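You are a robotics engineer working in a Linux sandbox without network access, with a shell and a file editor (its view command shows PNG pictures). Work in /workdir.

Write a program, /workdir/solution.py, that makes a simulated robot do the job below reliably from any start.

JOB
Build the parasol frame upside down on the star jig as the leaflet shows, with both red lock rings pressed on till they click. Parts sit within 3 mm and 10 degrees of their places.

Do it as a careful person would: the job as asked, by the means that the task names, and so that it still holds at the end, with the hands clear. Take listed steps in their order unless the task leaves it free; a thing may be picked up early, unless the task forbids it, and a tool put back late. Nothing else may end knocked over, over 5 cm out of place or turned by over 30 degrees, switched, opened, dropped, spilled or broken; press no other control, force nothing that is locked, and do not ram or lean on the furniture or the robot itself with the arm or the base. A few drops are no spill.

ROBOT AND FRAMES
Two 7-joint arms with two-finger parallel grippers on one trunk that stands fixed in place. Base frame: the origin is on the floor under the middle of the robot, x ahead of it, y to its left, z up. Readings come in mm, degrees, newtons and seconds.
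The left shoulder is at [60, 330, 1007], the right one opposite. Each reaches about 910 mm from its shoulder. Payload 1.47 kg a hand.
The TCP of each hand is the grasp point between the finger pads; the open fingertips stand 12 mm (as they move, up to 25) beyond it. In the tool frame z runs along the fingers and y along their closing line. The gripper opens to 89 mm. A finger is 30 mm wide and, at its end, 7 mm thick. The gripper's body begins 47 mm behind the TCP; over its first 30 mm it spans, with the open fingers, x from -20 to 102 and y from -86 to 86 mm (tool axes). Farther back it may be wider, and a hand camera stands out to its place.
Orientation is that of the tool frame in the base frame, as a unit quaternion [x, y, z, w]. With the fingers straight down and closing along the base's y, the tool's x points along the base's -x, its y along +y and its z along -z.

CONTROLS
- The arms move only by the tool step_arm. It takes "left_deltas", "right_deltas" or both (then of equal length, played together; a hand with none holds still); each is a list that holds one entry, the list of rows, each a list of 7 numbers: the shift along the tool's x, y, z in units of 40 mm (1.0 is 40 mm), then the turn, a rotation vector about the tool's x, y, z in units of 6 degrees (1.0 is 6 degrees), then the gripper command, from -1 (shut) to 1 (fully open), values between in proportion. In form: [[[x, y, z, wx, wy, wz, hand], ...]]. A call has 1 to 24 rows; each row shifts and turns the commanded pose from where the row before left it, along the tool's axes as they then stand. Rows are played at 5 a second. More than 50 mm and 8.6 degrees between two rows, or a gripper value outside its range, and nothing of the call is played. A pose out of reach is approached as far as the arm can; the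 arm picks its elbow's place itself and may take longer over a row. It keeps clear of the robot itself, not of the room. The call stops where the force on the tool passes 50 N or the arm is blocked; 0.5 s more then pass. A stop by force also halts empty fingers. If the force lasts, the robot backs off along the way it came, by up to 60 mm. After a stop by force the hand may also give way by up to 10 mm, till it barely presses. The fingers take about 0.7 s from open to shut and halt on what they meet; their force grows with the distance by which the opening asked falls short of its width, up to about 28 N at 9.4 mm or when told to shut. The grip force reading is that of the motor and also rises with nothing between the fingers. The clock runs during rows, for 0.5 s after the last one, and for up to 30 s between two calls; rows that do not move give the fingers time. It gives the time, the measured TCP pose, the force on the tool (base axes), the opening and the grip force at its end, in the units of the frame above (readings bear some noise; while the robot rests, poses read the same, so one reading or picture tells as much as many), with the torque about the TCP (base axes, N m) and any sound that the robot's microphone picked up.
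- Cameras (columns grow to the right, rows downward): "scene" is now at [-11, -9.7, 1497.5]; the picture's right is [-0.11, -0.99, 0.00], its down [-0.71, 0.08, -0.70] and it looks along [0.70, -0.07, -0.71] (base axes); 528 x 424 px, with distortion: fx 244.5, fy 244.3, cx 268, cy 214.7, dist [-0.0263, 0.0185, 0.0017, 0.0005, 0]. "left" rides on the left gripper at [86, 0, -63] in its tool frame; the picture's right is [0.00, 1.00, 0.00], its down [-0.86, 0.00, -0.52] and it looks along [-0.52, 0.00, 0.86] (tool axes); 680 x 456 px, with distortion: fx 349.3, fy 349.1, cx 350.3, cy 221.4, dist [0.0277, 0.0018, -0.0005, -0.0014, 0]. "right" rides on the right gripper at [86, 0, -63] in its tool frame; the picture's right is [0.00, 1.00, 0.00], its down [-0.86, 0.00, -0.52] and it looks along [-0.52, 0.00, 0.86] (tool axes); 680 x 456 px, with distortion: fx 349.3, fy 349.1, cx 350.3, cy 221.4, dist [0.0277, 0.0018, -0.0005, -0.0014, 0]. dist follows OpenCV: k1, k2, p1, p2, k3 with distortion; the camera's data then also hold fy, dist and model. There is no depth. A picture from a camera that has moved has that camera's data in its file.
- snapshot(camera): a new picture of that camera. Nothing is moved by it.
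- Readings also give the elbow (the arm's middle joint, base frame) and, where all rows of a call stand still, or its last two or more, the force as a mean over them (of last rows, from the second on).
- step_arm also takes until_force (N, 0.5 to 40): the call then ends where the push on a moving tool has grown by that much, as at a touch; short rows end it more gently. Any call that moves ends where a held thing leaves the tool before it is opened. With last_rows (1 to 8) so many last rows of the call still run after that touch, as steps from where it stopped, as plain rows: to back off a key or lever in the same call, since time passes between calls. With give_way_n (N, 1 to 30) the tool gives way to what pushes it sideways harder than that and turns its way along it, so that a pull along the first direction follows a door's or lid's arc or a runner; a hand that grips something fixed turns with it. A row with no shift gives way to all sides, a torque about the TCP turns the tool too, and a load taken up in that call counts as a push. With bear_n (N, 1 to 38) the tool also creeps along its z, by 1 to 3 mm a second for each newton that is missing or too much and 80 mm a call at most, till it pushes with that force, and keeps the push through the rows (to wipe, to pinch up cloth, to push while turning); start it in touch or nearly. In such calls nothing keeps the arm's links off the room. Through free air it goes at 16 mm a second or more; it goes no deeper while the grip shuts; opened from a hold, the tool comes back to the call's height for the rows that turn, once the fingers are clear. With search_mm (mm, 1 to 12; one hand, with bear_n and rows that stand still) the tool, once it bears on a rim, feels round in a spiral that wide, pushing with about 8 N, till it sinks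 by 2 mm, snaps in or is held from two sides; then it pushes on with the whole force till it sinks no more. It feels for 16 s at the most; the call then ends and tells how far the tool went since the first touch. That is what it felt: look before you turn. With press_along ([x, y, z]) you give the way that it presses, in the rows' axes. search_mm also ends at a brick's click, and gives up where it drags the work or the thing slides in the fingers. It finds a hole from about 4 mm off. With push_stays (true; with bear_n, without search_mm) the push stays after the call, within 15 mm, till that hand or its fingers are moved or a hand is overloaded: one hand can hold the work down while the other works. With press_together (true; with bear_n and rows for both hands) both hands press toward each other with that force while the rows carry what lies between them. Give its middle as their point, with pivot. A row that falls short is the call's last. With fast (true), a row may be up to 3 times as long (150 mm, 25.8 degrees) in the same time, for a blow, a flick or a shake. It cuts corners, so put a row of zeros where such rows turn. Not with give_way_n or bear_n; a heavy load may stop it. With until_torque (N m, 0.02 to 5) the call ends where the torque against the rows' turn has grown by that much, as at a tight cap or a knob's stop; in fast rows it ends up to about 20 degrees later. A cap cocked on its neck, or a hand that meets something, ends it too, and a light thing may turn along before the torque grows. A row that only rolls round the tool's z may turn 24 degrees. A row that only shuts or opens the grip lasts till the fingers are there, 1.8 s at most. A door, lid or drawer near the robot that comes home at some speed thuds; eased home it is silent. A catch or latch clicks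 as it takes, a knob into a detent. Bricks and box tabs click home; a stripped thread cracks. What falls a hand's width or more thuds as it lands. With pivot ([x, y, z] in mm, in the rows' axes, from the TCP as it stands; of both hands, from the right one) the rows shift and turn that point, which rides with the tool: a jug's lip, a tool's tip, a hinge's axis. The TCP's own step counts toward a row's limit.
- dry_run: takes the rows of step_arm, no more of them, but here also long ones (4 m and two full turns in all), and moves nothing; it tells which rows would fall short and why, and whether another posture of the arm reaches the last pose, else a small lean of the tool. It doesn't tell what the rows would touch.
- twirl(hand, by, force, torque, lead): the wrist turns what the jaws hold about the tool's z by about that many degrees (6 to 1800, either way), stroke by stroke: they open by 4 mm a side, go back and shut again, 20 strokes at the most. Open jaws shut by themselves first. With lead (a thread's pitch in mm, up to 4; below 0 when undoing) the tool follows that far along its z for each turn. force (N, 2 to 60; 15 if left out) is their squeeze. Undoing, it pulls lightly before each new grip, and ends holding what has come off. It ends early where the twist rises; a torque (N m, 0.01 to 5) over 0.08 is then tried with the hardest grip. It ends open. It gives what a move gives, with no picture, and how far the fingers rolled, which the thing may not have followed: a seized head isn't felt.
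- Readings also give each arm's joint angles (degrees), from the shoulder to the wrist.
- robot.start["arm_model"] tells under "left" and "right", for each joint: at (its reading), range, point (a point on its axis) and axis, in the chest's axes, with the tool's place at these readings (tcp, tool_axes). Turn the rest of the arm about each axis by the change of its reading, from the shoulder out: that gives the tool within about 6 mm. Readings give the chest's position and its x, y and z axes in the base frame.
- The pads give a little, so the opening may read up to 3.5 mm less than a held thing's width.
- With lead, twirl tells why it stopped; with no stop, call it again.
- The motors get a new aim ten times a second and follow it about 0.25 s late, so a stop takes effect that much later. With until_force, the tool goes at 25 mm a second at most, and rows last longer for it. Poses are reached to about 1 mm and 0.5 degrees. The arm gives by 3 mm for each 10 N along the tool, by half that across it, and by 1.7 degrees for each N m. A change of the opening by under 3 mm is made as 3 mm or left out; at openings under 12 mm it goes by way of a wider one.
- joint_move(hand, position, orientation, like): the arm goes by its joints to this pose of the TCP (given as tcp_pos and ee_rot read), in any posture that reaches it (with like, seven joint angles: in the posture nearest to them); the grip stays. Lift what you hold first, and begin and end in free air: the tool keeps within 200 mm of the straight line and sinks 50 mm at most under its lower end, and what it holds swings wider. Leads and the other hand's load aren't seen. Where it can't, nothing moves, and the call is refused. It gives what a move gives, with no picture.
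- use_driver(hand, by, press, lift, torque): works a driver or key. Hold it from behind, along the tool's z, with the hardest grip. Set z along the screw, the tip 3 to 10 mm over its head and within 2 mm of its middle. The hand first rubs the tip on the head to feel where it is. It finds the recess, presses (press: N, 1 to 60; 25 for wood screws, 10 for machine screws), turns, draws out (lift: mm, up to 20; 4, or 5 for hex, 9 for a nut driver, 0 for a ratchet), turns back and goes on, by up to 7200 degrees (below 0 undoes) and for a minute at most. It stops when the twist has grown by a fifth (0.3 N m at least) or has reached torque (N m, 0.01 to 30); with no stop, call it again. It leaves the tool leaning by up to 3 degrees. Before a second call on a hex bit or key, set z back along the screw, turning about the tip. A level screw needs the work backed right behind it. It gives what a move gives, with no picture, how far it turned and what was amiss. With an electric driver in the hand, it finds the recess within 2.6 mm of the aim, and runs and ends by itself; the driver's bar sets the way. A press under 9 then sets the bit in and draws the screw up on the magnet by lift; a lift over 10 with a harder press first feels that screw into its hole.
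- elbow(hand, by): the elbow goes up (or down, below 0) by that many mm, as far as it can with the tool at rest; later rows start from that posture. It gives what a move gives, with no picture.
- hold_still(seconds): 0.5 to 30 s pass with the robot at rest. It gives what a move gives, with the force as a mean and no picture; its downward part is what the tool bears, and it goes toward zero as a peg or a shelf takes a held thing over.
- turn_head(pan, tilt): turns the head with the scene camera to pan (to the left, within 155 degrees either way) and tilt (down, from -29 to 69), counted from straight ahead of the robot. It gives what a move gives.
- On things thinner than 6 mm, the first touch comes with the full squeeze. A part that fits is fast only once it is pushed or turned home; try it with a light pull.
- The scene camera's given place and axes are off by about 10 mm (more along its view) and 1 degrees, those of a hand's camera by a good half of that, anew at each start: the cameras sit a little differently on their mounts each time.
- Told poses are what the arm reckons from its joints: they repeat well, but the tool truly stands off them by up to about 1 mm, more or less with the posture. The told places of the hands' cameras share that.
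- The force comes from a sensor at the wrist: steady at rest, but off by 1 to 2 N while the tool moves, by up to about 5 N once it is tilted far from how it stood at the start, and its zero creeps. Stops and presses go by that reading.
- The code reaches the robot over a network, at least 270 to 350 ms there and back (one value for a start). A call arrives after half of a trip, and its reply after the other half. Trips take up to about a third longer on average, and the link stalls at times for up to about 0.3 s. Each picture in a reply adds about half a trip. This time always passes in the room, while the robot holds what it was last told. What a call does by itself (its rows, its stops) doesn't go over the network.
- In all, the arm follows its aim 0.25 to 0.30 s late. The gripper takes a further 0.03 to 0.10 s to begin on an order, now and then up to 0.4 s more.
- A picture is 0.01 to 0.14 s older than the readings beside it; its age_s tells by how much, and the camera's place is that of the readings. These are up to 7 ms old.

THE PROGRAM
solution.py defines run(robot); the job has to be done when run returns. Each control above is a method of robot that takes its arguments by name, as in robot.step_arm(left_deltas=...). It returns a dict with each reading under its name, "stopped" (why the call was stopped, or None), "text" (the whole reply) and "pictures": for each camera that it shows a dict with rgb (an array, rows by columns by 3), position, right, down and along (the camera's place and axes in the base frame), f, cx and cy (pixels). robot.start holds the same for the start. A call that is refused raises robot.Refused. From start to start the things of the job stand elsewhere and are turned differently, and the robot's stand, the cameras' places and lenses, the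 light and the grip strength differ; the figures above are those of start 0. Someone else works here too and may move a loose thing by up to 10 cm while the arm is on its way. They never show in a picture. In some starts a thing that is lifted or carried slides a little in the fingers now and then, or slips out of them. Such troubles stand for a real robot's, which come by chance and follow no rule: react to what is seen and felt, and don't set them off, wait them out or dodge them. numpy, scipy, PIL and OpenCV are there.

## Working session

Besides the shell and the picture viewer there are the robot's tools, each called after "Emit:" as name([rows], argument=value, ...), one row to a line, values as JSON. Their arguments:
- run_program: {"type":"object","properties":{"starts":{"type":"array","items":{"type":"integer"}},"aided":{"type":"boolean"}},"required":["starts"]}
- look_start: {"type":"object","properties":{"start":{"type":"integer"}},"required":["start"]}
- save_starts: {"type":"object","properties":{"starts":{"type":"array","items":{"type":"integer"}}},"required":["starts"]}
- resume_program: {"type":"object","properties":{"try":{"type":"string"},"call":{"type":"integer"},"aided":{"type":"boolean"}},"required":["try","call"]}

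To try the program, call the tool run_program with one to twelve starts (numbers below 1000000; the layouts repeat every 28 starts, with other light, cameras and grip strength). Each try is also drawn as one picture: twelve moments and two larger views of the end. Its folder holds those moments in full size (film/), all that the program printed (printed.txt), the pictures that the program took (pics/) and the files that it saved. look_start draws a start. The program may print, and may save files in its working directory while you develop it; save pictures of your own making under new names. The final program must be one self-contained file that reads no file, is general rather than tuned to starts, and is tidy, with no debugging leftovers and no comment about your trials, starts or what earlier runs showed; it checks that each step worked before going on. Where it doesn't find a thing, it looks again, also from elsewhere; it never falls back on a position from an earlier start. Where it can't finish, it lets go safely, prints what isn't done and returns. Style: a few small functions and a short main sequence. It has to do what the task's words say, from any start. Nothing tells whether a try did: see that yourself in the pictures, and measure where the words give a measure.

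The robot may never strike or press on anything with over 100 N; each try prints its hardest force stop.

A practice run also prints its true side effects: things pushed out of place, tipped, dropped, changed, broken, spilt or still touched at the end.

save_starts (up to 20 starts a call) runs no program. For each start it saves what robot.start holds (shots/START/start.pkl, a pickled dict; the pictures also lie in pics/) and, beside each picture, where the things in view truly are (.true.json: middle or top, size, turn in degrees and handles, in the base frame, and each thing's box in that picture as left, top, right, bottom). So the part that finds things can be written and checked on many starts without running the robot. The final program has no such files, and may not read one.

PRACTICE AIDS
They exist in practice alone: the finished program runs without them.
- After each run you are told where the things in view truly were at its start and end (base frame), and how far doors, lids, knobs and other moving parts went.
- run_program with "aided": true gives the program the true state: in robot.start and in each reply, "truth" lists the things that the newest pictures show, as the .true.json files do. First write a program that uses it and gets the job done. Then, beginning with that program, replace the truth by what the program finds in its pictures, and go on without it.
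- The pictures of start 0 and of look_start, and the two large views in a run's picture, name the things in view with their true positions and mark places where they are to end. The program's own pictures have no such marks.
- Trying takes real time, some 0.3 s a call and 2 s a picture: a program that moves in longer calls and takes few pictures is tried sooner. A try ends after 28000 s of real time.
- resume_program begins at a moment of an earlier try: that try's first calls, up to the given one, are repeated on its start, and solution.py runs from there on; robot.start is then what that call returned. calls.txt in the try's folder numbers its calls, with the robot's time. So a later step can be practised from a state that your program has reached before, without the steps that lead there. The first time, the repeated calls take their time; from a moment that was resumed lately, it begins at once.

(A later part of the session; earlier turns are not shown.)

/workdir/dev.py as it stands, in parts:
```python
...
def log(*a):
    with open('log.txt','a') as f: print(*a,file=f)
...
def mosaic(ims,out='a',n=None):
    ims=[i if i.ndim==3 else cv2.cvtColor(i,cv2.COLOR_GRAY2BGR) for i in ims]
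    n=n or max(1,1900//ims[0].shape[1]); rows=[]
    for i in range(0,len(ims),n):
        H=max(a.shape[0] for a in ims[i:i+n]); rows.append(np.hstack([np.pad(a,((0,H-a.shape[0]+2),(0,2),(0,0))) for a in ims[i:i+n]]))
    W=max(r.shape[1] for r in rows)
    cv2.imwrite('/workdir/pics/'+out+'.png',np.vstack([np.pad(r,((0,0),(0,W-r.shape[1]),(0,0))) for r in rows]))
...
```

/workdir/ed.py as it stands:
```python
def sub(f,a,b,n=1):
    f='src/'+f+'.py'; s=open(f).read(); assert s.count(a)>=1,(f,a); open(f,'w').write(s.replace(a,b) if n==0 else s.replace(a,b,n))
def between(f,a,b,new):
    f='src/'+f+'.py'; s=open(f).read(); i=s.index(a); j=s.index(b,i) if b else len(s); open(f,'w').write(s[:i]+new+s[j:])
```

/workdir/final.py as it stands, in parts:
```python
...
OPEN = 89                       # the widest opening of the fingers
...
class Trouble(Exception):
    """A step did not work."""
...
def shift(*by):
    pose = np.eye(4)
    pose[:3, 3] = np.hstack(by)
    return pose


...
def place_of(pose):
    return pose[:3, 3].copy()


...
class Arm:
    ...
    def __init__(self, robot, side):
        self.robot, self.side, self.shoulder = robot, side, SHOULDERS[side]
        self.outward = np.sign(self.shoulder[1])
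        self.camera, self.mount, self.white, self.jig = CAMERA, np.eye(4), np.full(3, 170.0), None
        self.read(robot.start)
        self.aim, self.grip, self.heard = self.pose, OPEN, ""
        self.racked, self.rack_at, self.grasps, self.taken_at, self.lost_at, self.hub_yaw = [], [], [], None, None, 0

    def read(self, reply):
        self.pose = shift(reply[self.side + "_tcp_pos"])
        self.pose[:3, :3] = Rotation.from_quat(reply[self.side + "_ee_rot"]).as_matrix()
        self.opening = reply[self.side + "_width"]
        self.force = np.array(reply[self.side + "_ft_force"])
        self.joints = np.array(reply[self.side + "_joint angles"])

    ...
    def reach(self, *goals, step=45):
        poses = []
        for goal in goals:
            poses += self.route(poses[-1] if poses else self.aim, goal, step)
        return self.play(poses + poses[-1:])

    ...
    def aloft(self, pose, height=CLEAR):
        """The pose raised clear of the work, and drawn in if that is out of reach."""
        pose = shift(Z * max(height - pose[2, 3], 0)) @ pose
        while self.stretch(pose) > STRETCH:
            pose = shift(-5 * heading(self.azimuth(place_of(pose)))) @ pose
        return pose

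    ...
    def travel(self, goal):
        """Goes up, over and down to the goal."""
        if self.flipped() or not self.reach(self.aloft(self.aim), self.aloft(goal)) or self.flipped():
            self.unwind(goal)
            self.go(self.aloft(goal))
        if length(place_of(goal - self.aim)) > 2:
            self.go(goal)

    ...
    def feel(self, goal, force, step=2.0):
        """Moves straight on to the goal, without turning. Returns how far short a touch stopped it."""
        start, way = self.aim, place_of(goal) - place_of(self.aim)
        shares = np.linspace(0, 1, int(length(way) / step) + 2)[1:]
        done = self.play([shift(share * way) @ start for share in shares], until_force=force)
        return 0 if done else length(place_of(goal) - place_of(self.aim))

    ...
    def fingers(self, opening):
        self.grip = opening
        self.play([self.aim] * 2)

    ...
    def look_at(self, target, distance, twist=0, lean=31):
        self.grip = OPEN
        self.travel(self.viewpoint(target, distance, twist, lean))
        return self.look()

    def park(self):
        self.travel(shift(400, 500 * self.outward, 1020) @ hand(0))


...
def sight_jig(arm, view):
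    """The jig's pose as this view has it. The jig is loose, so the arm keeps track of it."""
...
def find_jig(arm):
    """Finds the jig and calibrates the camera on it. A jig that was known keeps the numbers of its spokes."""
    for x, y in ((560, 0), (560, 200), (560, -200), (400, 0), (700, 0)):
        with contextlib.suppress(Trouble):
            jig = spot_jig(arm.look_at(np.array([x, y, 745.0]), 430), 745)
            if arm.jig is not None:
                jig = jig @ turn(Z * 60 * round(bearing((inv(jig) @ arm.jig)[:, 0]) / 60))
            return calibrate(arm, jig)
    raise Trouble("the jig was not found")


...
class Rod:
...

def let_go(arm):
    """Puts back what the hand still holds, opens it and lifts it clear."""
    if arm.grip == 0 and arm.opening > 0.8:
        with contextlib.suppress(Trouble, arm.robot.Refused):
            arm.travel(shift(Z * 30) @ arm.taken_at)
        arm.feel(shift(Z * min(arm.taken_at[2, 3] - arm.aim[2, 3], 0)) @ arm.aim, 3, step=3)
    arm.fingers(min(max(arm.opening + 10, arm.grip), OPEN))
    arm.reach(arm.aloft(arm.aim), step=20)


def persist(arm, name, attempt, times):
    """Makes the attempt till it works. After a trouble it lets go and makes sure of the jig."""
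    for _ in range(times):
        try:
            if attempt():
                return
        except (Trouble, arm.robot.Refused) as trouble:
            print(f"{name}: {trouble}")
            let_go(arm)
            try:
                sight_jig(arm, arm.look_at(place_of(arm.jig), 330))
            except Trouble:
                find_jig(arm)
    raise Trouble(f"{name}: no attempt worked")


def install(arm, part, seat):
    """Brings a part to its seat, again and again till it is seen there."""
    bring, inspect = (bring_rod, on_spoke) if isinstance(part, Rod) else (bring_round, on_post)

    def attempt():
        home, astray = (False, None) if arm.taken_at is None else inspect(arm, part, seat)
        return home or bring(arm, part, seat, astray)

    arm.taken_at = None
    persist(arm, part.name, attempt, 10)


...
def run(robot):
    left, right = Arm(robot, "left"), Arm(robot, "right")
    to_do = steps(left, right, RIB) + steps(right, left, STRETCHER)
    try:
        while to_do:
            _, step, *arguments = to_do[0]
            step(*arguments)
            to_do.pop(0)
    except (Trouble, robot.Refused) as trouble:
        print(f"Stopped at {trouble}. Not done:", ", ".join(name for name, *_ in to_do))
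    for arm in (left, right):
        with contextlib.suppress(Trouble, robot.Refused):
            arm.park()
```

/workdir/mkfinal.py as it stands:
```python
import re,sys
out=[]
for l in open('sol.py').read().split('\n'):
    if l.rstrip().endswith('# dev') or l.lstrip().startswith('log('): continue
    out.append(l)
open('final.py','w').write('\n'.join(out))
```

View /workdir/pics/b.png

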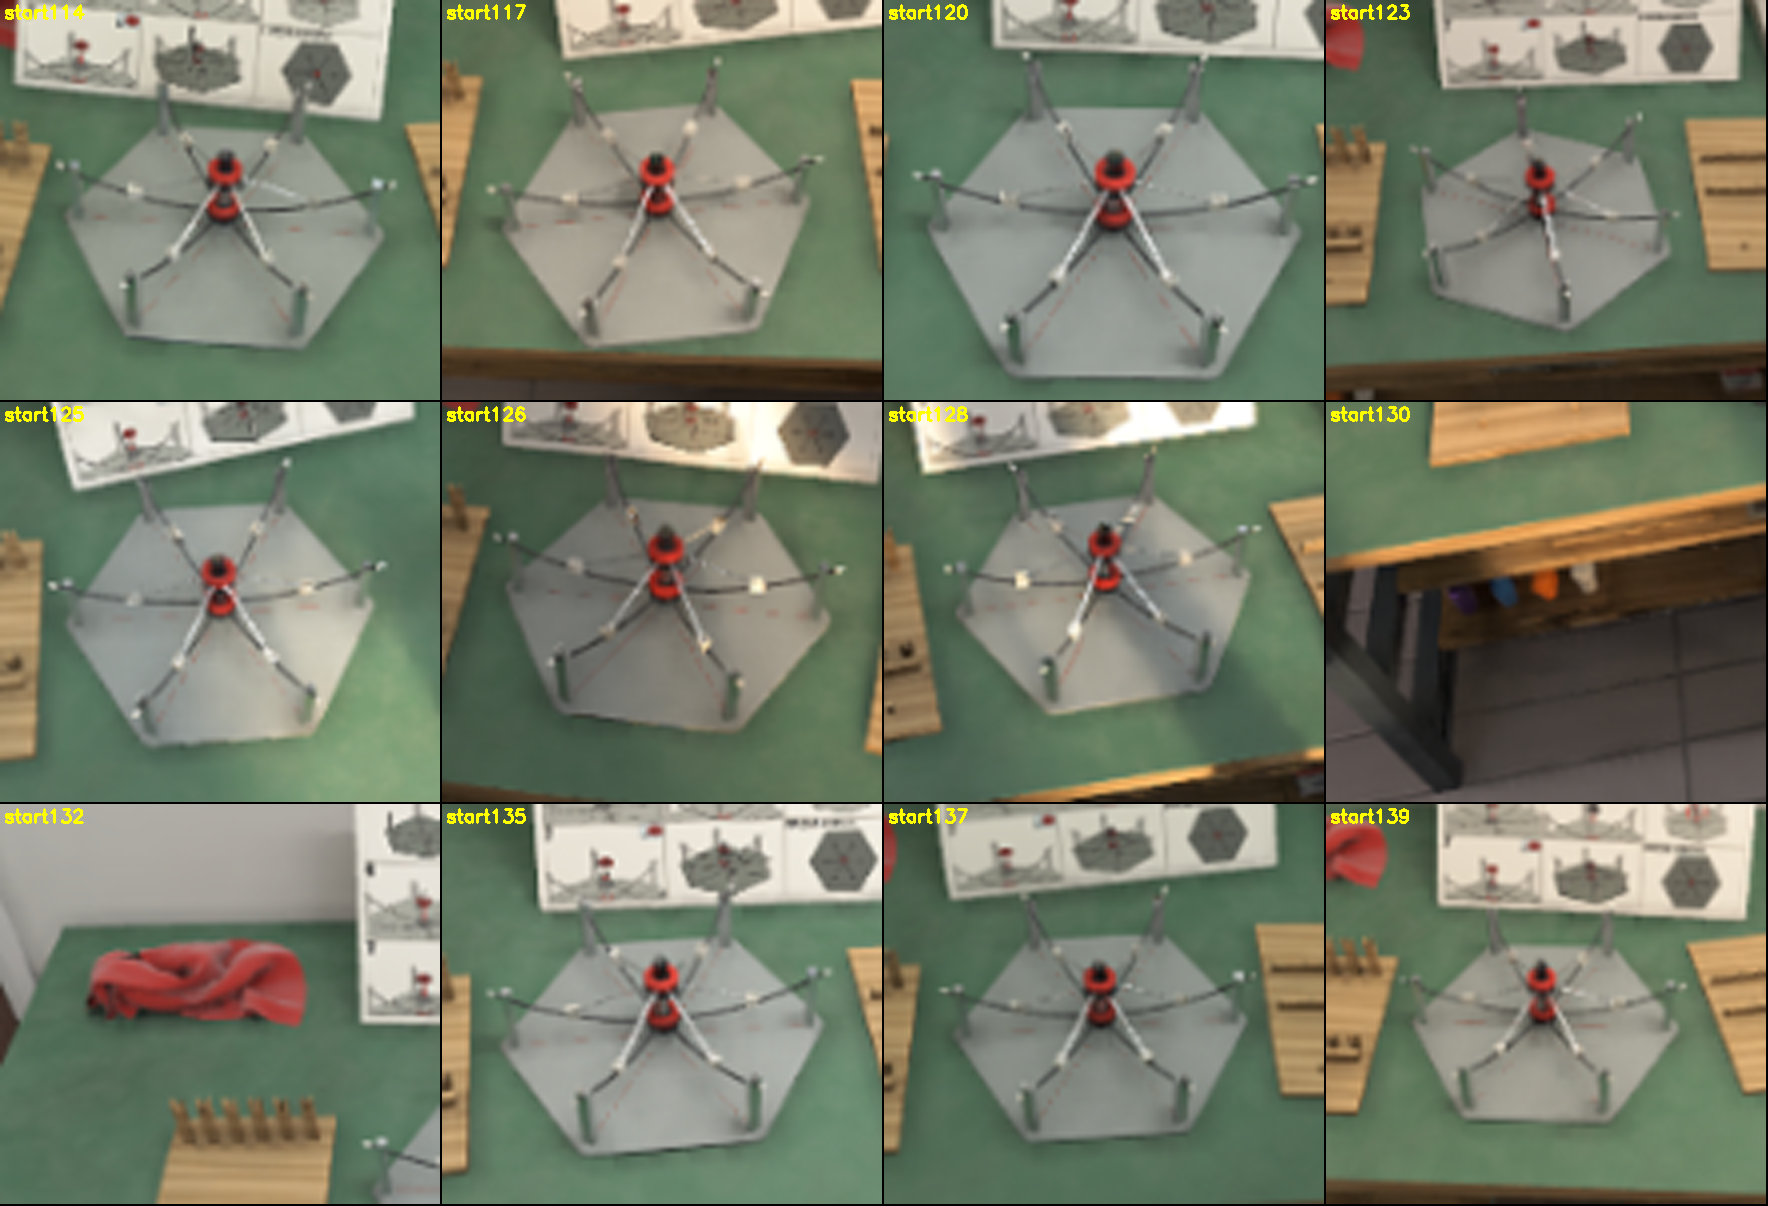

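```bash
cd /workdir; python3 - <<'E'
import cv2,glob,numpy as np
from dev import mosaic
mosaic([cv2.resize(cv2.imread(sorted(glob.glob(f'runs/055_start{s}/film/*'))[-1])[120:330,150:420],None,fx=3,fy=3,interpolation=cv2.INTER_CUBIC) for s in (130,132)],'b',2)
from ed import *
between('f_main','def let_go','def install','''def let_go(arm):
    """Puts back what the hand still holds, opens it and lifts it clear."""
    if arm.grip == 0 and arm.opening > 0.8:
        with contextlib.suppress(*arm.mishaps):
            arm.travel(shift(Z * 30) @ arm.taken_at)
        with contextlib.suppress(*arm.mishaps):
            arm.feel(shift(Z * min(arm.taken_at[2, 3] - arm.aim[2, 3], 0)) @ arm.aim, 3, step=3)
    arm.fingers(min(max(arm.opening + 10, arm.grip), OPEN))
    arm.reach(arm.aloft(arm.aim), step=20)


def persist(arm, name, attempt, times):
    """Makes the attempt till it works. After a mishap it lets go and makes sure of the jig."""
    for _ in range(times):
        try:
            if attempt():
                return
        except arm.mishaps as mishap:
            print(f"{name}: {mishap}")
            log('TROUBLE', name, repr(mishap))
            let_go(arm)
            try:
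                arm.robot.tag = "check"  # dev
                sight_jig(arm, arm.look_at(place_of(arm.jig), 330))
            except arm.mishaps:
                find_jig(arm)
    raise Trouble(f"{name}: no attempt worked")


''')
sub('f_main','''    except (Trouble, robot.Refused) as trouble:
        print(f"Stopped at {trouble}. Not done:"''','''    except left.mishaps as mishap:
        print(f"Stopped ({mishap}). Not done:"''')
sub('f_main','with contextlib.suppress(Trouble, robot.Refused):\n            arm.park()','with contextlib.suppress(*arm.mishaps):\n            arm.park()')
sub('a_base','''        self.outward = np.sign(self.shoulder[1])
''','''        self.outward = np.sign(self.shoulder[1])
        self.mishaps = Trouble, robot.Refused, ValueError, cv2.error        # the last two from a picture that nothing fits
''')
sub('a_base','''        with contextlib.suppress(Trouble):
            arm.robot.tag = "over"''','''        with contextlib.suppress(*arm.mishaps):
            arm.robot.tag = "over"''')
E
./build.sh; python3 mkfinal.py; python3 - <<'E'
import ast,re
src=open('/workdir/final.py').read(); t=ast.parse(src)
names=[n.name for n in ast.walk(t) if isinstance(n,(ast.FunctionDef,ast.ClassDef))]+[x.id for n in t.body if isinstance(n,ast.Assign) for tt in n.targets for x in ast.walk(tt) if isinstance(x,ast.Name)]
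print([n for n in names if len(re.findall(r'\b'+n+r'\b',src))<2])
for f in ast.walk(t):
    if isinstance(f,ast.FunctionDef):
        st={x.id for x in ast.walk(f) if isinstance(x,ast.Name) and isinstance(x.ctx,ast.Store)}|{a.arg for a in f.args.args}
        ld={x.id for x in ast.walk(f) if isinstance(x,ast.Name) and isinstance(x.ctx,ast.Load)}
        u=st-ld-{'_','self'}
        if u: print(f.name,u)
print(max(len(l) for l in src.split('\n')))
E
cat wrapper.py; cat rep.py
```

```text
[]
148
import sys; sys.path.insert(0,'/workdir')
from dev import *
def run(robot):
    go(Dev(robot))
import sys,glob,re
for run in sorted(glob.glob('runs/'+sys.argv[1]+'*'),key=lambda r:int(r.split('start')[1])):
    L=open(run+'/log.txt').read().split('\n'); out=[]; tries=0
    for l in L:
        if l.startswith(('in hand','thread')): tries+=1
        if l.startswith('RES'):
            m=re.search(r'hubs (.*)',l); name=l[4:].split('[')[0].strip().replace('stretcher ','s').replace('rib ','r').replace('ring on the ','R')
            out.append(name+('' if tries==1 else f'x{tries}')); tries=0; hubs=m.group(1)
        if l.startswith(('TROUBLE','CRASH')): out.append('<'+l[8:70]+'>')
        if l.startswith('REFUSED'): out.append('~')
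        if l.startswith('snap'): out.append('snap '+l.split()[1]+' '+l.split()[-1])
        if 'thud' in l: out.append('THUD')
    pulls=' '.join(f"{float(l.split()[1]):.0f}"+{'3.2':'','4.4':"'",'5.6':'"'}[l.split()[2]] for l in L if l.startswith('  pull'))
    sag=[round(float(l.split()[3])) for l in L if l.startswith('in hand')]
    print(run[5:],' '.join(out),'hubs',hubs,'pull',pulls,'sag',[s for s in sag if s],'jm',sum('joint_move' in l for l in L))
```

View /workdir/pics/b.png

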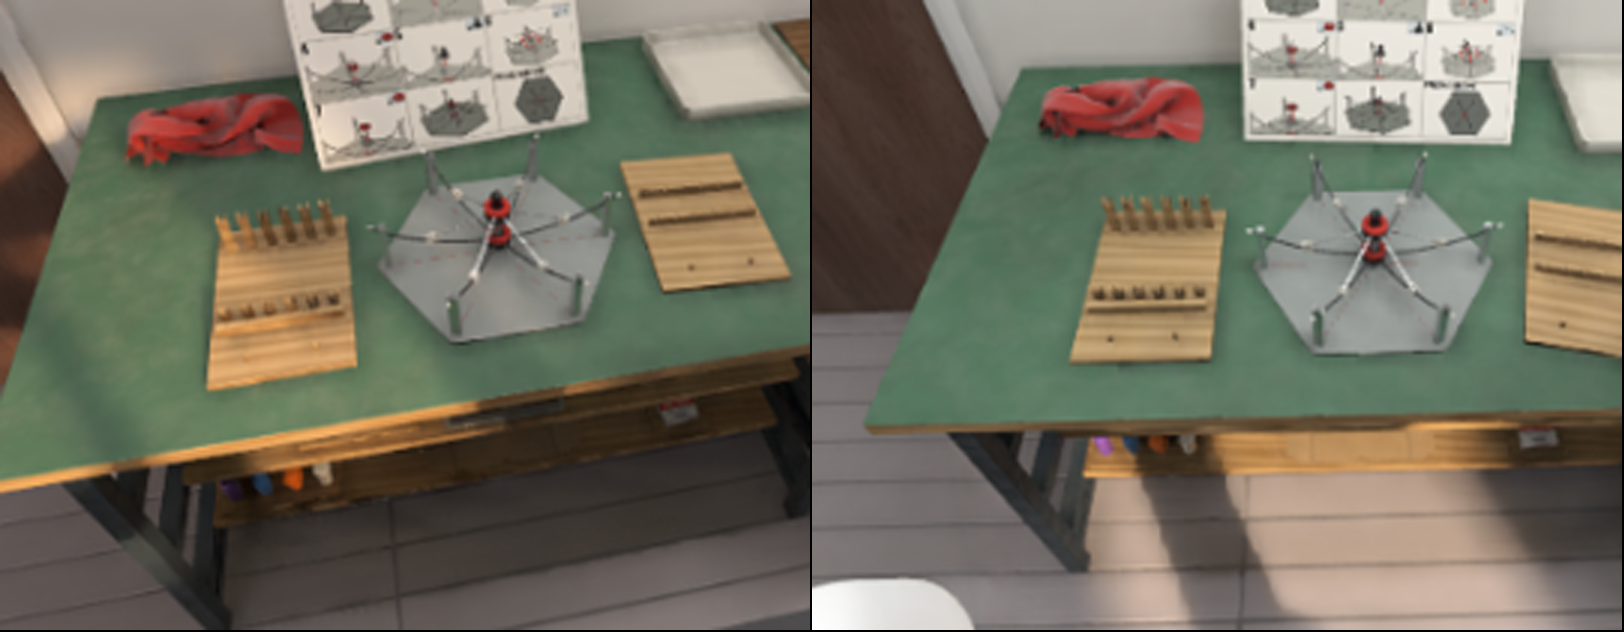

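```bash
cd /workdir; cp wrapper.py solution.py; df -h . | tail -1
```

```text
/dev/vda        252G   11G   72G  13% /
```

Emit:
run_program(starts=[34552,65661,9663,127880,15882,190099,22101,249238,25240,283459,314569,345679], aided=true)

```text
start 34552: the program ran to its end; ended at 1146 s after 551 calls; force stops 0; side effects: none; picture: runs/056_start34552/film.png
truly, at the start (base frame, mm): star jig middle [615.0, -65.0, 797.0], turned -90.0 degrees; wide notch middle [453.0, 213.0, 750.0], turned 8.0 degrees; curved rib middle [630.0, 266.0, 785.0], turned 1.0 degrees; silver stretcher middle [621.0, -293.0, 761.0], turned -9.0 degrees; curved rib middle [631.0, 240.0, 785.0], turned 1.0 degrees; silver stretcher middle [617.0, -319.0, 761.0], turned -9.0 degrees; curved rib middle [631.0, 214.0, 785.0], turned 1.0 degrees; silver stretcher middle [613.0, -344.0, 761.0], turned -9.0 degrees; curved rib middle [631.0, 188.0, 785.0], turned 1.0 degrees; silver stretcher middle [609.0, -370.0, 761.0], turned -9.0 degrees; curved rib middle [631.0, 162.0, 785.0], turned 1.0 degrees; silver stretcher middle [605.0, -396.0, 761.0], turned -9.0 degrees; curved rib middle [632.0, 136.0, 785.0], turned 1.0 degrees; silver stretcher middle [601.0, -421.0, 761.0], turned -9.0 degrees; red lock ring middle [505.0, 289.0, 751.0], turned 98.0 degrees; red lock ring middle [504.0, -300.0, 753.0], turned -99.0 degrees
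truly, at the end (base frame, mm): star jig middle [615.0, -65.0, 797.0], turned -90.0 degrees; wide notch middle [615.0, -65.0, 770.0], turned -90.0 degrees; wide runner middle [615.0, -65.0, 826.0], turned 150.0 degrees; curved rib middle [689.0, -108.0, 793.0], turned -30.0 degrees; silver stretcher middle [657.0, -41.0, 800.0], turned 30.0 degrees; curved rib middle [615.0, -151.0, 793.0], turned -90.0 degrees; silver stretcher middle [615.0, -17.0, 800.0], turned 90.0 degrees; curved rib middle [541.0, -108.0, 792.0], turned -150.0 degrees; silver stretcher middle [573.0, -41.0, 800.0], turned 150.0 degrees; curved rib middle [541.0, -22.0, 792.0], turned 150.0 degrees; silver stretcher middle [573.0, -90.0, 800.0], turned -150.0 degrees; curved rib middle [615.0, 20.0, 792.0], turned 90.0 degrees; silver stretcher middle [615.0, -114.0, 800.0], turned -90.0 degrees; curved rib middle [689.0, -23.0, 792.0], turned 30.0 degrees; silver stretcher middle [657.0, -89.0, 800.0], turned -30.0 degrees; red lock ring middle [615.0, -65.0, 775.0], turned -27.0 degrees

start 65661: the program ran to its end; ended at 778 s after 378 calls; force stops 0; side effects: none; picture: runs/056_start65661/film.png
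truly, at the start (base frame, mm): star jig middle [565.0, -65.0, 797.0], turned -90.0 degrees; wide notch middle [436.0, 311.0, 759.0], turned 59.0 degrees; wide runner middle [426.0, -470.0, 758.0], turned 50.0 degrees; curved rib middle [563.0, 312.0, 785.0], turned 7.0 degrees; silver stretcher middle [562.0, -269.0, 761.0], turned 2.0 degrees; curved rib middle [566.0, 286.0, 785.0], turned 7.0 degrees; silver stretcher middle [563.0, -295.0, 761.0], turned 2.0 degrees; curved rib middle [569.0, 260.0, 785.0], turned 7.0 degrees; silver stretcher middle [564.0, -321.0, 761.0], turned 2.0 degrees; curved rib middle [572.0, 234.0, 785.0], turned 7.0 degrees; silver stretcher middle [564.0, -347.0, 761.0], turned 2.0 degrees; curved rib middle [576.0, 208.0, 785.0], turned 7.0 degrees; silver stretcher middle [565.0, -373.0, 761.0], turned 2.0 degrees; curved rib middle [579.0, 183.0, 785.0], turned 7.0 degrees; silver stretcher middle [566.0, -399.0, 761.0], turned 2.0 degrees; red lock ring middle [443.0, 248.0, 753.0], turned 73.0 degrees
truly, at the end (base frame, mm): star jig middle [565.0, -65.0, 797.0], turned -90.0 degrees; wide notch middle [565.0, -65.0, 770.0], turned -30.0 degrees; wide runner middle [426.0, -470.0, 758.0], turned 50.0 degrees; curved rib middle [563.0, 312.0, 785.0], turned 7.0 degrees; curved rib middle [566.0, 286.0, 785.0], turned 7.0 degrees; curved rib middle [639.0, -21.0, 793.0], turned 30.0 degrees; curved rib middle [572.0, 234.0, 785.0], turned 7.0 degrees; curved rib middle [576.0, 208.0, 785.0], turned 7.0 degrees; curved rib middle [579.0, 183.0, 785.0], turned 7.0 degrees; red lock ring middle [443.0, 248.0, 753.0], turned 73.0 degrees; red lock ring middle [471.0, -267.0, 753.0], turned -7.0 degrees; stretcher holder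 middle [545.0, -335.0, 752.0], turned -88.0 degrees; curved rib holder middle [541.0, 243.0, 775.0], turned -83.0 degrees
notch: the fingers are empty
Stopped (rib: no attempt worked). Not done: rib 1, rib 2, rib 3, rib 4, rib 5, rib 6, ring on the notch, locking the notch, finding the jig with the right arm, runner, stretcher 1, stretcher 2, stretcher 3, stretcher 4, stretcher 5, stretcher 6, ring on the runner, locking the runner

start 9663: the program ran to its end; ended at 1211 s after 582 calls; force stops 0; side effects: none; picture: runs/056_start9663/film.png
truly, at the start (base frame, mm): star jig middle [565.0, -115.0, 797.0], turned -90.0 degrees; wide notch middle [449.0, 206.0, 759.0], turned -90.0 degrees; wide runner middle [438.0, -409.0, 767.0], turned -128.0 degrees; curved rib middle [574.0, 232.0, 785.0], turned 0.0 degrees; silver stretcher middle [567.0, -365.0, 761.0], turned -19.0 degrees; curved rib middle [574.0, 206.0, 785.0], turned 0.0 degrees; silver stretcher middle [559.0, -389.0, 761.0], turned -19.0 degrees; curved rib middle [575.0, 180.0, 785.0], turned 0.0 degrees; silver stretcher middle [550.0, -414.0, 761.0], turned -19.0 degrees; curved rib middle [575.0, 154.0, 785.0], turned 0.0 degrees; silver stretcher middle [542.0, -439.0, 761.0], turned -19.0 degrees; curved rib middle [575.0, 128.0, 785.0], turned 0.0 degrees; silver stretcher middle [534.0, -463.0, 761.0], turned -19.0 degrees; curved rib middle [575.0, 102.0, 785.0], turned 0.0 degrees; silver stretcher middle [525.0, -488.0, 761.0], turned -19.0 degrees; red lock ring middle [565.0, 210.0, 753.0], turned -113.0 degrees
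truly, at the end (base frame, mm): star jig middle [565.0, -115.0, 797.0], turned -90.0 degrees; wide notch middle [565.0, -115.0, 770.0], turned -30.0 degrees; wide runner middle [565.0, -115.0, 826.0], turned -150.0 degrees; curved rib middle [639.0, -158.0, 793.0], turned -30.0 degrees; silver stretcher middle [607.0, -91.0, 800.0], turned 30.0 degrees; curved rib middle [565.0, -200.0, 793.0], turned -90.0 degrees; silver stretcher middle [565.0, -66.0, 800.0], turned 90.0 degrees; curved rib middle [491.0, -158.0, 793.0], turned -150.0 degrees; silver stretcher middle [523.0, -90.0, 800.0], turned 150.0 degrees; curved rib middle [491.0, -72.0, 792.0], turned 150.0 degrees; silver stretcher middle [523.0, -139.0, 800.0], turned -150.0 degrees; curved rib middle [565.0, -30.0, 792.0], turned 90.0 degrees; silver stretcher middle [565.0, -164.0, 800.0], turned -90.0 degrees; curved rib middle [639.0, -72.0, 792.0], turned 30.0 degrees; red lock ring middle [565.0, -115.0, 775.0], turned -104.0 degrees; red lock ring middle [565.0, -115.0, 823.0], turned -19.0 degrees

start 127880: the program ran to its end; ended at 1195 s after 554 calls; force stops 0; side effects: none; picture: runs/056_start127880/film.png
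truly, at the start (base frame, mm): star jig middle [515.0, -65.0, 797.0], turned -90.0 degrees; wide notch middle [351.0, 175.0, 750.0], turned -161.0 degrees; wide runner middle [339.0, -421.0, 758.0], turned -64.0 degrees; curved rib middle [525.0, 290.0, 785.0], turned 0.0 degrees; silver stretcher middle [571.0, -322.0, 761.0], turned -16.0 degrees; curved rib middle [525.0, 264.0, 785.0], turned 0.0 degrees; silver stretcher middle [564.0, -347.0, 761.0], turned -16.0 degrees; curved rib middle [525.0, 238.0, 785.0], turned 0.0 degrees; silver stretcher middle [557.0, -372.0, 761.0], turned -16.0 degrees; curved rib middle [525.0, 212.0, 785.0], turned 0.0 degrees; silver stretcher middle [551.0, -397.0, 761.0], turned -16.0 degrees; curved rib middle [525.0, 186.0, 785.0], turned 0.0 degrees; silver stretcher middle [544.0, -422.0, 761.0], turned -16.0 degrees; curved rib middle [525.0, 160.0, 785.0], turned 0.0 degrees; silver stretcher middle [537.0, -447.0, 761.0], turned -16.0 degrees; red lock ring middle [524.0, 174.0, 753.0], turned 110.0 degrees
truly, at the end (base frame, mm): star jig middle [515.0, -65.0, 797.0], turned -90.0 degrees; wide notch middle [515.0, -65.0, 770.0], turned -150.0 degrees; wide runner middle [515.0, -65.0, 826.0], turned 32.0 degrees; curved rib middle [589.0, -108.0, 793.0], turned -30.0 degrees; silver stretcher middle [557.0, -40.0, 800.0], turned 30.0 degrees; curved rib middle [515.0, -151.0, 793.0], turned -90.0 degrees; silver stretcher middle [515.0, -16.0, 800.0], turned 90.0 degrees; curved rib middle [441.0, -108.0, 792.0], turned -150.0 degrees; silver stretcher middle [473.0, -41.0, 800.0], turned 150.0 degrees; curved rib middle [441.0, -22.0, 792.0], turned 150.0 degrees; silver stretcher middle [473.0, -90.0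, 800.0], turned -150.0 degrees; curved rib middle [515.0, 20.0, 792.0], turned 90.0 degrees; silver stretcher middle [515.0, -114.0, 800.0], turned -90.0 degrees; curved rib middle [589.0, -22.0, 792.0], turned 30.0 degrees; silver stretcher middle [557.0, -90.0, 800.0], turned -30.0 degrees; red lock ring middle [515.0, -65.0, 775.0], turned 118.0 degrees

start 15882: the program ran to its end; ended at 1193 s after 577 calls; force stops 0; side effects: none; picture: runs/056_start15882/film.png
truly, at the start (base frame, mm): star jig middle [515.0, -15.0, 797.0], turned -90.0 degrees; wide notch middle [352.0, 327.0, 752.0], turned 131.0 degrees; wide runner middle [610.0, -281.0, 762.0], turned 48.0 degrees; curved rib middle [526.0, 357.0, 785.0], turned -5.0 degrees; silver stretcher middle [496.0, -232.0, 761.0], turned -6.0 degrees; curved rib middle [524.0, 331.0, 785.0], turned -5.0 degrees; silver stretcher middle [493.0, -258.0, 761.0], turned -6.0 degrees; curved rib middle [521.0, 305.0, 785.0], turned -5.0 degrees; silver stretcher middle [490.0, -284.0, 761.0], turned -6.0 degrees; curved rib middle [519.0, 279.0, 785.0], turned -5.0 degrees; silver stretcher middle [488.0, -310.0, 761.0], turned -6.0 degrees; curved rib middle [517.0, 253.0, 785.0], turned -5.0 degrees; silver stretcher middle [485.0, -335.0, 761.0], turned -6.0 degrees; curved rib middle [514.0, 227.0, 785.0], turned -5.0 degrees; silver stretcher middle [483.0, -361.0, 761.0], turned -6.0 degrees; red lock ring middle [392.0, 263.0, 753.0], turned -95.0 degrees
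truly, at the end (base frame, mm): star jig middle [515.0, -15.0, 797.0], turned -90.0 degrees; wide notch middle [515.0, -15.0, 770.0], turned -89.0 degrees; wide runner middle [515.0, -15.0, 826.0], turned 90.0 degrees; curved rib middle [589.0, -58.0, 793.0], turned -30.0 degrees; silver stretcher middle [557.0, 9.0, 800.0], turned 30.0 degrees; curved rib middle [515.0, -101.0, 793.0], turned -90.0 degrees; silver stretcher middle [515.0, 33.0, 800.0], turned 91.0 degrees; curved rib middle [441.0, -58.0, 792.0], turned -150.0 degrees; silver stretcher middle [473.0, 9.0, 800.0], turned 151.0 degrees; curved rib middle [441.0, 27.0, 792.0], turned 150.0 degrees; silver stretcher middle [473.0, -39.0, 800.0], turned -150.0 degrees; curved rib middle [515.0, 70.0, 792.0], turned 90.0 degrees; silver stretcher middle [515.0, -64.0, 800.0], turned -90.0 degrees; curved rib middle [589.0, 27.0, 792.0], turned 30.0 degrees; silver stretcher middle [557.0, -40.0, 800.0], turned -30.0 degrees; red lock ring middle [515.0, -15.0, 775.0], turned 27.0 degrees
ring: the fingers are empty

start 190099: the program ran to its end; ended at 1233 s after 584 calls; force stops 0; side effects: none; picture: runs/056_start190099/film.png
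truly, at the start (base frame, mm): star jig middle [615.0, -65.0, 797.0], turned -90.0 degrees; wide notch middle [451.0, 327.0, 750.0], turned -169.0 degrees; wide runner middle [534.0, -463.0, 758.0], turned 72.0 degrees; curved rib middle [622.0, 269.0, 785.0], turned -3.0 degrees; silver stretcher middle [633.0, -272.0, 761.0], turned 2.0 degrees; curved rib middle [621.0, 243.0, 785.0], turned -3.0 degrees; silver stretcher middle [634.0, -298.0, 761.0], turned 2.0 degrees; curved rib middle [619.0, 217.0, 785.0], turned -3.0 degrees; silver stretcher middle [635.0, -324.0, 761.0], turned 2.0 degrees; curved rib middle [618.0, 191.0, 785.0], turned -3.0 degrees; silver stretcher middle [636.0, -350.0, 761.0], turned 2.0 degrees; curved rib middle [616.0, 165.0, 785.0], turned -3.0 degrees; silver stretcher middle [637.0, -376.0, 761.0], turned 2.0 degrees; curved rib middle [615.0, 139.0, 785.0], turned -3.0 degrees; silver stretcher middle [638.0, -402.0, 761.0], turned 2.0 degrees; red lock ring middle [626.0, 252.0, 753.0], turned -141.0 degrees
truly, at the end (base frame, mm): star jig middle [615.0, -65.0, 797.0], turned -90.0 degrees; wide notch middle [615.0, -65.0, 770.0], turned -151.0 degrees; wide runner middle [615.0, -65.0, 826.0], turned 151.0 degrees; curved rib middle [689.0, -108.0, 793.0], turned -30.0 degrees; silver stretcher middle [657.0, -41.0, 800.0], turned 29.0 degrees; curved rib middle [615.0, -151.0, 793.0], turned -90.0 degrees; silver stretcher middle [615.0, -17.0, 800.0], turned 90.0 degrees; curved rib middle [541.0, -108.0, 793.0], turned -150.0 degrees; silver stretcher middle [573.0, -41.0, 800.0], turned 150.0 degrees; curved rib middle [541.0, -23.0, 792.0], turned 150.0 degrees; silver stretcher middle [573.0, -90.0, 800.0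], turned -150.0 degrees; curved rib middle [615.0, 20.0, 792.0], turned 90.0 degrees; silver stretcher middle [615.0, -115.0, 800.0], turned -90.0 degrees; curved rib middle [689.0, -23.0, 792.0], turned 30.0 degrees; silver stretcher middle [658.0, -90.0, 800.0], turned -30.0 degrees; red lock ring middle [615.0, -65.0, 775.0], turned 138.0 degrees
notch: it has moved

start 22101: the program ran to its end; ended at 1213 s after 583 calls; force stops 0; side effects: none; picture: runs/056_start22101/film.png
truly, at the start (base frame, mm): star jig middle [665.0, -65.0, 797.0], turned -90.0 degrees; wide notch middle [550.0, 265.0, 759.0], turned -90.0 degrees; wide runner middle [514.0, -334.0, 758.0], turned -171.0 degrees; curved rib middle [675.0, 290.0, 785.0], turned 0.0 degrees; silver stretcher middle [718.0, -305.0, 761.0], turned -10.0 degrees; curved rib middle [675.0, 264.0, 785.0], turned 0.0 degrees; silver stretcher middle [714.0, -331.0, 761.0], turned -10.0 degrees; curved rib middle [675.0, 238.0, 785.0], turned 0.0 degrees; silver stretcher middle [710.0, -356.0, 761.0], turned -10.0 degrees; curved rib middle [675.0, 212.0, 785.0], turned 0.0 degrees; silver stretcher middle [705.0, -382.0, 761.0], turned -10.0 degrees; curved rib middle [675.0, 186.0, 785.0], turned 0.0 degrees; silver stretcher middle [701.0, -408.0, 761.0], turned -10.0 degrees; curved rib middle [675.0, 160.0, 785.0], turned 0.0 degrees; silver stretcher middle [697.0, -433.0, 761.0], turned -10.0 degrees; red lock ring middle [501.0, 164.0, 744.0], turned 12.0 degrees
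truly, at the end (base frame, mm): star jig middle [665.0, -65.0, 797.0], turned -90.0 degrees; wide notch middle [665.0, -65.0, 770.0], turned -152.0 degrees; wide runner middle [665.0, -65.0, 826.0], turned -90.0 degrees; curved rib middle [739.0, -108.0, 793.0], turned -30.0 degrees; silver stretcher middle [707.0, -41.0, 800.0], turned 30.0 degrees; curved rib middle [665.0, -150.0, 793.0], turned -90.0 degrees; silver stretcher middle [665.0, -16.0, 800.0], turned 89.0 degrees; curved rib middle [591.0, -107.0, 792.0], turned -150.0 degrees; silver stretcher middle [623.0, -40.0, 800.0], turned 150.0 degrees; curved rib middle [591.0, -22.0, 792.0], turned 150.0 degrees; silver stretcher middle [623.0, -89.0, 800.0], turned -151.0 degrees; curved rib middle [666.0, 20.0, 792.0], turned 90.0 degrees; silver stretcher middle [665.0, -114.0, 800.0], turned -90.0 degrees; curved rib middle [739.0, -22.0, 792.0], turned 30.0 degrees; red lock ring middle [665.0, -65.0, 775.0], turned -29.0 degrees; red lock ring middle [665.0, -65.0, 823.0], turned -87.0 degrees
runner: it has moved

start 249238: the program ran to its end; ended at 1274 s after 601 calls; force stops 0; side effects: none; picture: runs/056_start249238/film.png
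truly, at the start (base frame, mm): star jig middle [665.0, -65.0, 797.0], turned -90.0 degrees; wide notch middle [511.0, 302.0, 755.0], turned -163.0 degrees; wide runner middle [494.0, -334.0, 758.0], turned 31.0 degrees; curved rib middle [670.0, 278.0, 785.0], turned 0.0 degrees; silver stretcher middle [713.0, -294.0, 761.0], turned 1.0 degrees; curved rib middle [670.0, 252.0, 785.0], turned 0.0 degrees; silver stretcher middle [713.0, -320.0, 761.0], turned 1.0 degrees; curved rib middle [669.0, 226.0, 785.0], turned 0.0 degrees; silver stretcher middle [714.0, -346.0, 761.0], turned 1.0 degrees; curved rib middle [669.0, 200.0, 785.0], turned 0.0 degrees; silver stretcher middle [714.0, -372.0, 761.0], turned 1.0 degrees; curved rib middle [669.0, 174.0, 785.0], turned 0.0 degrees; silver stretcher middle [714.0, -398.0, 761.0], turned 1.0 degrees; curved rib middle [669.0, 148.0, 785.0], turned 0.0 degrees; silver stretcher middle [715.0, -424.0, 761.0], turned 1.0 degrees; red lock ring middle [670.0, 273.0, 753.0], turned 146.0 degrees
truly, at the end (base frame, mm): star jig middle [665.0, -65.0, 797.0], turned -90.0 degrees; wide notch middle [665.0, -65.0, 770.0], turned -89.0 degrees; wide runner middle [665.0, -65.0, 826.0], turned 151.0 degrees; curved rib middle [740.0, -107.0, 793.0], turned -30.0 degrees; silver stretcher middle [707.0, -40.0, 800.0], turned 30.0 degrees; curved rib middle [666.0, -150.0, 793.0], turned -90.0 degrees; silver stretcher middle [665.0, -16.0, 800.0], turned 89.0 degrees; curved rib middle [592.0, -107.0, 792.0], turned -150.0 degrees; silver stretcher middle [623.0, -40.0, 800.0], turned 150.0 degrees; curved rib middle [592.0, -22.0, 792.0], turned 150.0 degrees; silver stretcher middle [623.0, -90.0, 800.0], turned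 -150.0 degrees; curved rib middle [666.0, 21.0, 792.0], turned 90.0 degrees; silver stretcher middle [665.0, -114.0, 800.0], turned -90.0 degrees; curved rib middle [739.0, -22.0, 792.0], turned 30.0 degrees; silver stretcher middle [707.0, -89.0, 800.0], turned -30.0 degrees; red lock ring middle [665.0, -65.0, 775.0], turned 172.0 degrees
notch: the fingers are empty

start 25240: the program ran to its end; ended at 1178 s after 572 calls; force stops 0; side effects: none; picture: runs/056_start25240/film.png
truly, at the start (base frame, mm): star jig middle [565.0, 35.0, 797.0], turned -90.0 degrees; wide notch middle [402.0, 361.0, 750.0], turned -37.0 degrees; wide runner middle [407.0, -345.0, 762.0], turned -113.0 degrees; curved rib middle [575.0, 390.0, 785.0], turned 0.0 degrees; silver stretcher middle [585.0, -224.0, 761.0], turned -13.0 degrees; curved rib middle [575.0, 364.0, 785.0], turned 0.0 degrees; silver stretcher middle [579.0, -250.0, 761.0], turned -13.0 degrees; curved rib middle [575.0, 338.0, 785.0], turned 0.0 degrees; silver stretcher middle [573.0, -275.0, 761.0], turned -13.0 degrees; curved rib middle [575.0, 312.0, 785.0], turned 0.0 degrees; silver stretcher middle [567.0, -300.0, 761.0], turned -13.0 degrees; curved rib middle [575.0, 286.0, 785.0], turned 0.0 degrees; silver stretcher middle [562.0, -326.0, 761.0], turned -13.0 degrees; curved rib middle [575.0, 260.0, 785.0], turned 0.0 degrees; silver stretcher middle [556.0, -351.0, 761.0], turned -13.0 degrees; red lock ring middle [450.0, 285.0, 753.0], turned -90.0 degrees
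truly, at the end (base frame, mm): star jig middle [565.0, 35.0, 797.0], turned -90.0 degrees; wide notch middle [565.0, 35.0, 770.0], turned -149.0 degrees; wide runner middle [565.0, 35.0, 826.0], turned 32.0 degrees; curved rib middle [639.0, -7.0, 793.0], turned -30.0 degrees; silver stretcher middle [607.0, 60.0, 800.0], turned 30.0 degrees; curved rib middle [565.0, -50.0, 792.0], turned -90.0 degrees; silver stretcher middle [565.0, 84.0, 800.0], turned 90.0 degrees; curved rib middle [492.0, -8.0, 792.0], turned -150.0 degrees; silver stretcher middle [523.0, 59.0, 800.0], turned 150.0 degrees; curved rib middle [491.0, 77.0, 792.0], turned 150.0 degrees; silver stretcher middle [523.0, 11.0, 800.0], turned -150.0 degrees; curved rib middle [565.0, 120.0, 792.0], turned 90.0 degrees; curved rib middle [639.0, 78.0, 792.0], turned 30.0 degrees; red lock ring middle [565.0, 35.0, 775.0], turned -158.0 degrees; red lock ring middle [565.0, 35.0, 823.0], turned -126.0 degrees; curved rib holder middle [545.0, 325.0, 775.0], turned -90.0 degrees

start 283459: the program ran to its end; ended at 1182 s after 559 calls; force stops 0; side effects: none; picture: runs/056_start283459/film.png
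truly, at the start (base frame, mm): star jig middle [565.0, 35.0, 797.0], turned -90.0 degrees; wide notch middle [398.0, 410.0, 753.0], turned 95.0 degrees; wide runner middle [474.0, -370.0, 758.0], turned 72.0 degrees; curved rib middle [566.0, 409.0, 785.0], turned 0.0 degrees; silver stretcher middle [570.0, -177.0, 761.0], turned -2.0 degrees; curved rib middle [566.0, 383.0, 785.0], turned 0.0 degrees; silver stretcher middle [568.0, -203.0, 761.0], turned -2.0 degrees; curved rib middle [566.0, 357.0, 785.0], turned 0.0 degrees; silver stretcher middle [567.0, -229.0, 761.0], turned -2.0 degrees; curved rib middle [567.0, 331.0, 785.0], turned 0.0 degrees; silver stretcher middle [566.0, -255.0, 761.0], turned -2.0 degrees; curved rib middle [567.0, 305.0, 785.0], turned 0.0 degrees; silver stretcher middle [565.0, -281.0, 761.0], turned -2.0 degrees; curved rib middle [567.0, 279.0, 785.0], turned 0.0 degrees; silver stretcher middle [564.0, -307.0, 761.0], turned -2.0 degrees; red lock ring middle [441.0, 303.0, 753.0], turned -90.0 degrees
truly, at the end (base frame, mm): star jig middle [565.0, 35.0, 797.0], turned -90.0 degrees; wide notch middle [565.0, 35.0, 770.0], turned -90.0 degrees; wide runner middle [565.0, 35.0, 826.0], turned 30.0 degrees; curved rib middle [639.0, -8.0, 793.0], turned -30.0 degrees; silver stretcher middle [607.0, 59.0, 800.0], turned 30.0 degrees; curved rib middle [565.0, -50.0, 792.0], turned -90.0 degrees; silver stretcher middle [565.0, 83.0, 800.0], turned 91.0 degrees; curved rib middle [491.0, -8.0, 792.0], turned -150.0 degrees; silver stretcher middle [523.0, 59.0, 800.0], turned 150.0 degrees; curved rib middle [491.0, 78.0, 792.0], turned 150.0 degrees; silver stretcher middle [523.0, 11.0, 800.0], turned -150.0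 degrees; curved rib middle [565.0, 120.0, 792.0], turned 90.0 degrees; silver stretcher middle [565.0, -14.0, 800.0], turned -90.0 degrees; curved rib middle [639.0, 77.0, 792.0], turned 30.0 degrees; red lock ring middle [565.0, 35.0, 775.0], turned -154.0 degrees; red lock ring middle [565.0, 35.0, 823.0], turned -60.0 degrees

start 314569: the program ran to its end; ended at 1127 s after 559 calls; force stops 0; side effects: none; picture: runs/056_start314569/film.png
truly, at the start (base frame, mm): star jig middle [665.0, -15.0, 797.0], turned -90.0 degrees; wide notch middle [533.0, 326.0, 759.0], turned -142.0 degrees; wide runner middle [519.0, -416.0, 758.0], turned -54.0 degrees; curved rib middle [680.0, 320.0, 785.0], turned -1.0 degrees; silver stretcher middle [628.0, -227.0, 761.0], turned 5.0 degrees; curved rib middle [680.0, 294.0, 785.0], turned -1.0 degrees; silver stretcher middle [630.0, -253.0, 761.0], turned 5.0 degrees; curved rib middle [679.0, 268.0, 785.0], turned -1.0 degrees; silver stretcher middle [633.0, -279.0, 761.0], turned 5.0 degrees; curved rib middle [679.0, 242.0, 785.0], turned -1.0 degrees; silver stretcher middle [635.0, -305.0, 761.0], turned 5.0 degrees; curved rib middle [678.0, 216.0, 785.0], turned -1.0 degrees; silver stretcher middle [637.0, -330.0, 761.0], turned 5.0 degrees; curved rib middle [677.0, 190.0, 785.0], turned -1.0 degrees; silver stretcher middle [640.0, -356.0, 761.0], turned 5.0 degrees; red lock ring middle [539.0, 200.0, 753.0], turned 101.0 degrees
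truly, at the end (base frame, mm): star jig middle [665.0, -15.0, 797.0], turned -90.0 degrees; wide notch middle [665.0, -15.0, 770.0], turned 150.0 degrees; wide runner middle [665.0, -15.0, 826.0], turned 30.0 degrees; curved rib middle [740.0, -58.0, 793.0], turned -30.0 degrees; silver stretcher middle [707.0, 10.0, 800.0], turned 30.0 degrees; curved rib middle [665.0, -100.0, 792.0], turned -90.0 degrees; silver stretcher middle [665.0, 34.0, 800.0], turned 90.0 degrees; curved rib middle [591.0, -57.0, 792.0], turned -150.0 degrees; silver stretcher middle [623.0, 9.0, 800.0], turned 150.0 degrees; curved rib middle [591.0, 27.0, 792.0], turned 150.0 degrees; silver stretcher middle [623.0, -39.0, 800.0], turned -150.0 degrees; curved rib middle [665.0, 70.0, 792.0], turned 90.0 degrees; silver stretcher middle [665.0, -64.0, 800.0], turned -90.0 degrees; curved rib middle [739.0, 28.0, 792.0], turned 30.0 degrees; red lock ring middle [665.0, -15.0, 775.0], turned 63.0 degrees; red lock ring middle [665.0, -15.0, 823.0], turned 23.0 degrees

start 345679: the program ran to its end; ended at 1176 s after 553 calls; force stops 0; side effects: none; picture: runs/056_start345679/film.png
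truly, at the start (base frame, mm): star jig middle [565.0, 85.0, 797.0], turned -90.0 degrees; wide notch middle [416.0, 428.0, 756.0], turned 106.0 degrees; wide runner middle [438.0, -192.0, 767.0], turned 87.0 degrees; curved rib middle [578.0, 430.0, 785.0], turned -4.0 degrees; silver stretcher middle [539.0, -136.0, 761.0], turned 3.0 degrees; curved rib middle [576.0, 404.0, 785.0], turned -4.0 degrees; silver stretcher middle [541.0, -162.0, 761.0], turned 3.0 degrees; curved rib middle [574.0, 378.0, 785.0], turned -4.0 degrees; silver stretcher middle [542.0, -188.0, 761.0], turned 3.0 degrees; curved rib middle [572.0, 352.0, 785.0], turned -4.0 degrees; silver stretcher middle [543.0, -214.0, 761.0], turned 3.0 degrees; curved rib middle [570.0, 326.0, 785.0], turned -4.0 degrees; silver stretcher middle [545.0, -240.0, 761.0], turned 3.0 degrees; curved rib middle [568.0, 300.0, 785.0], turned -4.0 degrees; silver stretcher middle [546.0, -266.0, 761.0], turned 3.0 degrees; red lock ring middle [573.0, 320.0, 753.0], turned 12.0 degrees
truly, at the end (base frame, mm): star jig middle [565.0, 85.0, 797.0], turned -90.0 degrees; wide notch middle [565.0, 85.0, 770.0], turned -90.0 degrees; wide runner middle [565.0, 85.0, 826.0], turned 31.0 degrees; curved rib middle [640.0, 43.0, 793.0], turned -30.0 degrees; silver stretcher middle [607.0, 109.0, 800.0], turned 30.0 degrees; curved rib middle [565.0, 0.0, 792.0], turned -90.0 degrees; silver stretcher middle [565.0, 134.0, 800.0], turned 90.0 degrees; curved rib middle [491.0, 43.0, 792.0], turned -150.0 degrees; silver stretcher middle [523.0, 109.0, 800.0], turned 149.0 degrees; curved rib middle [492.0, 128.0, 792.0], turned 150.0 degrees; silver stretcher middle [523.0, 61.0, 800.0], turned -150.0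 degrees; curved rib middle [565.0, 170.0, 792.0], turned 90.0 degrees; curved rib middle [639.0, 127.0, 792.0], turned 30.0 degrees; red lock ring middle [565.0, 85.0, 775.0], turned -8.0 degrees; red lock ring middle [565.0, 85.0, 823.0], turned -164.0 degrees; curved rib holder middle [542.0, 367.0, 775.0], turned -94.0 degrees
```

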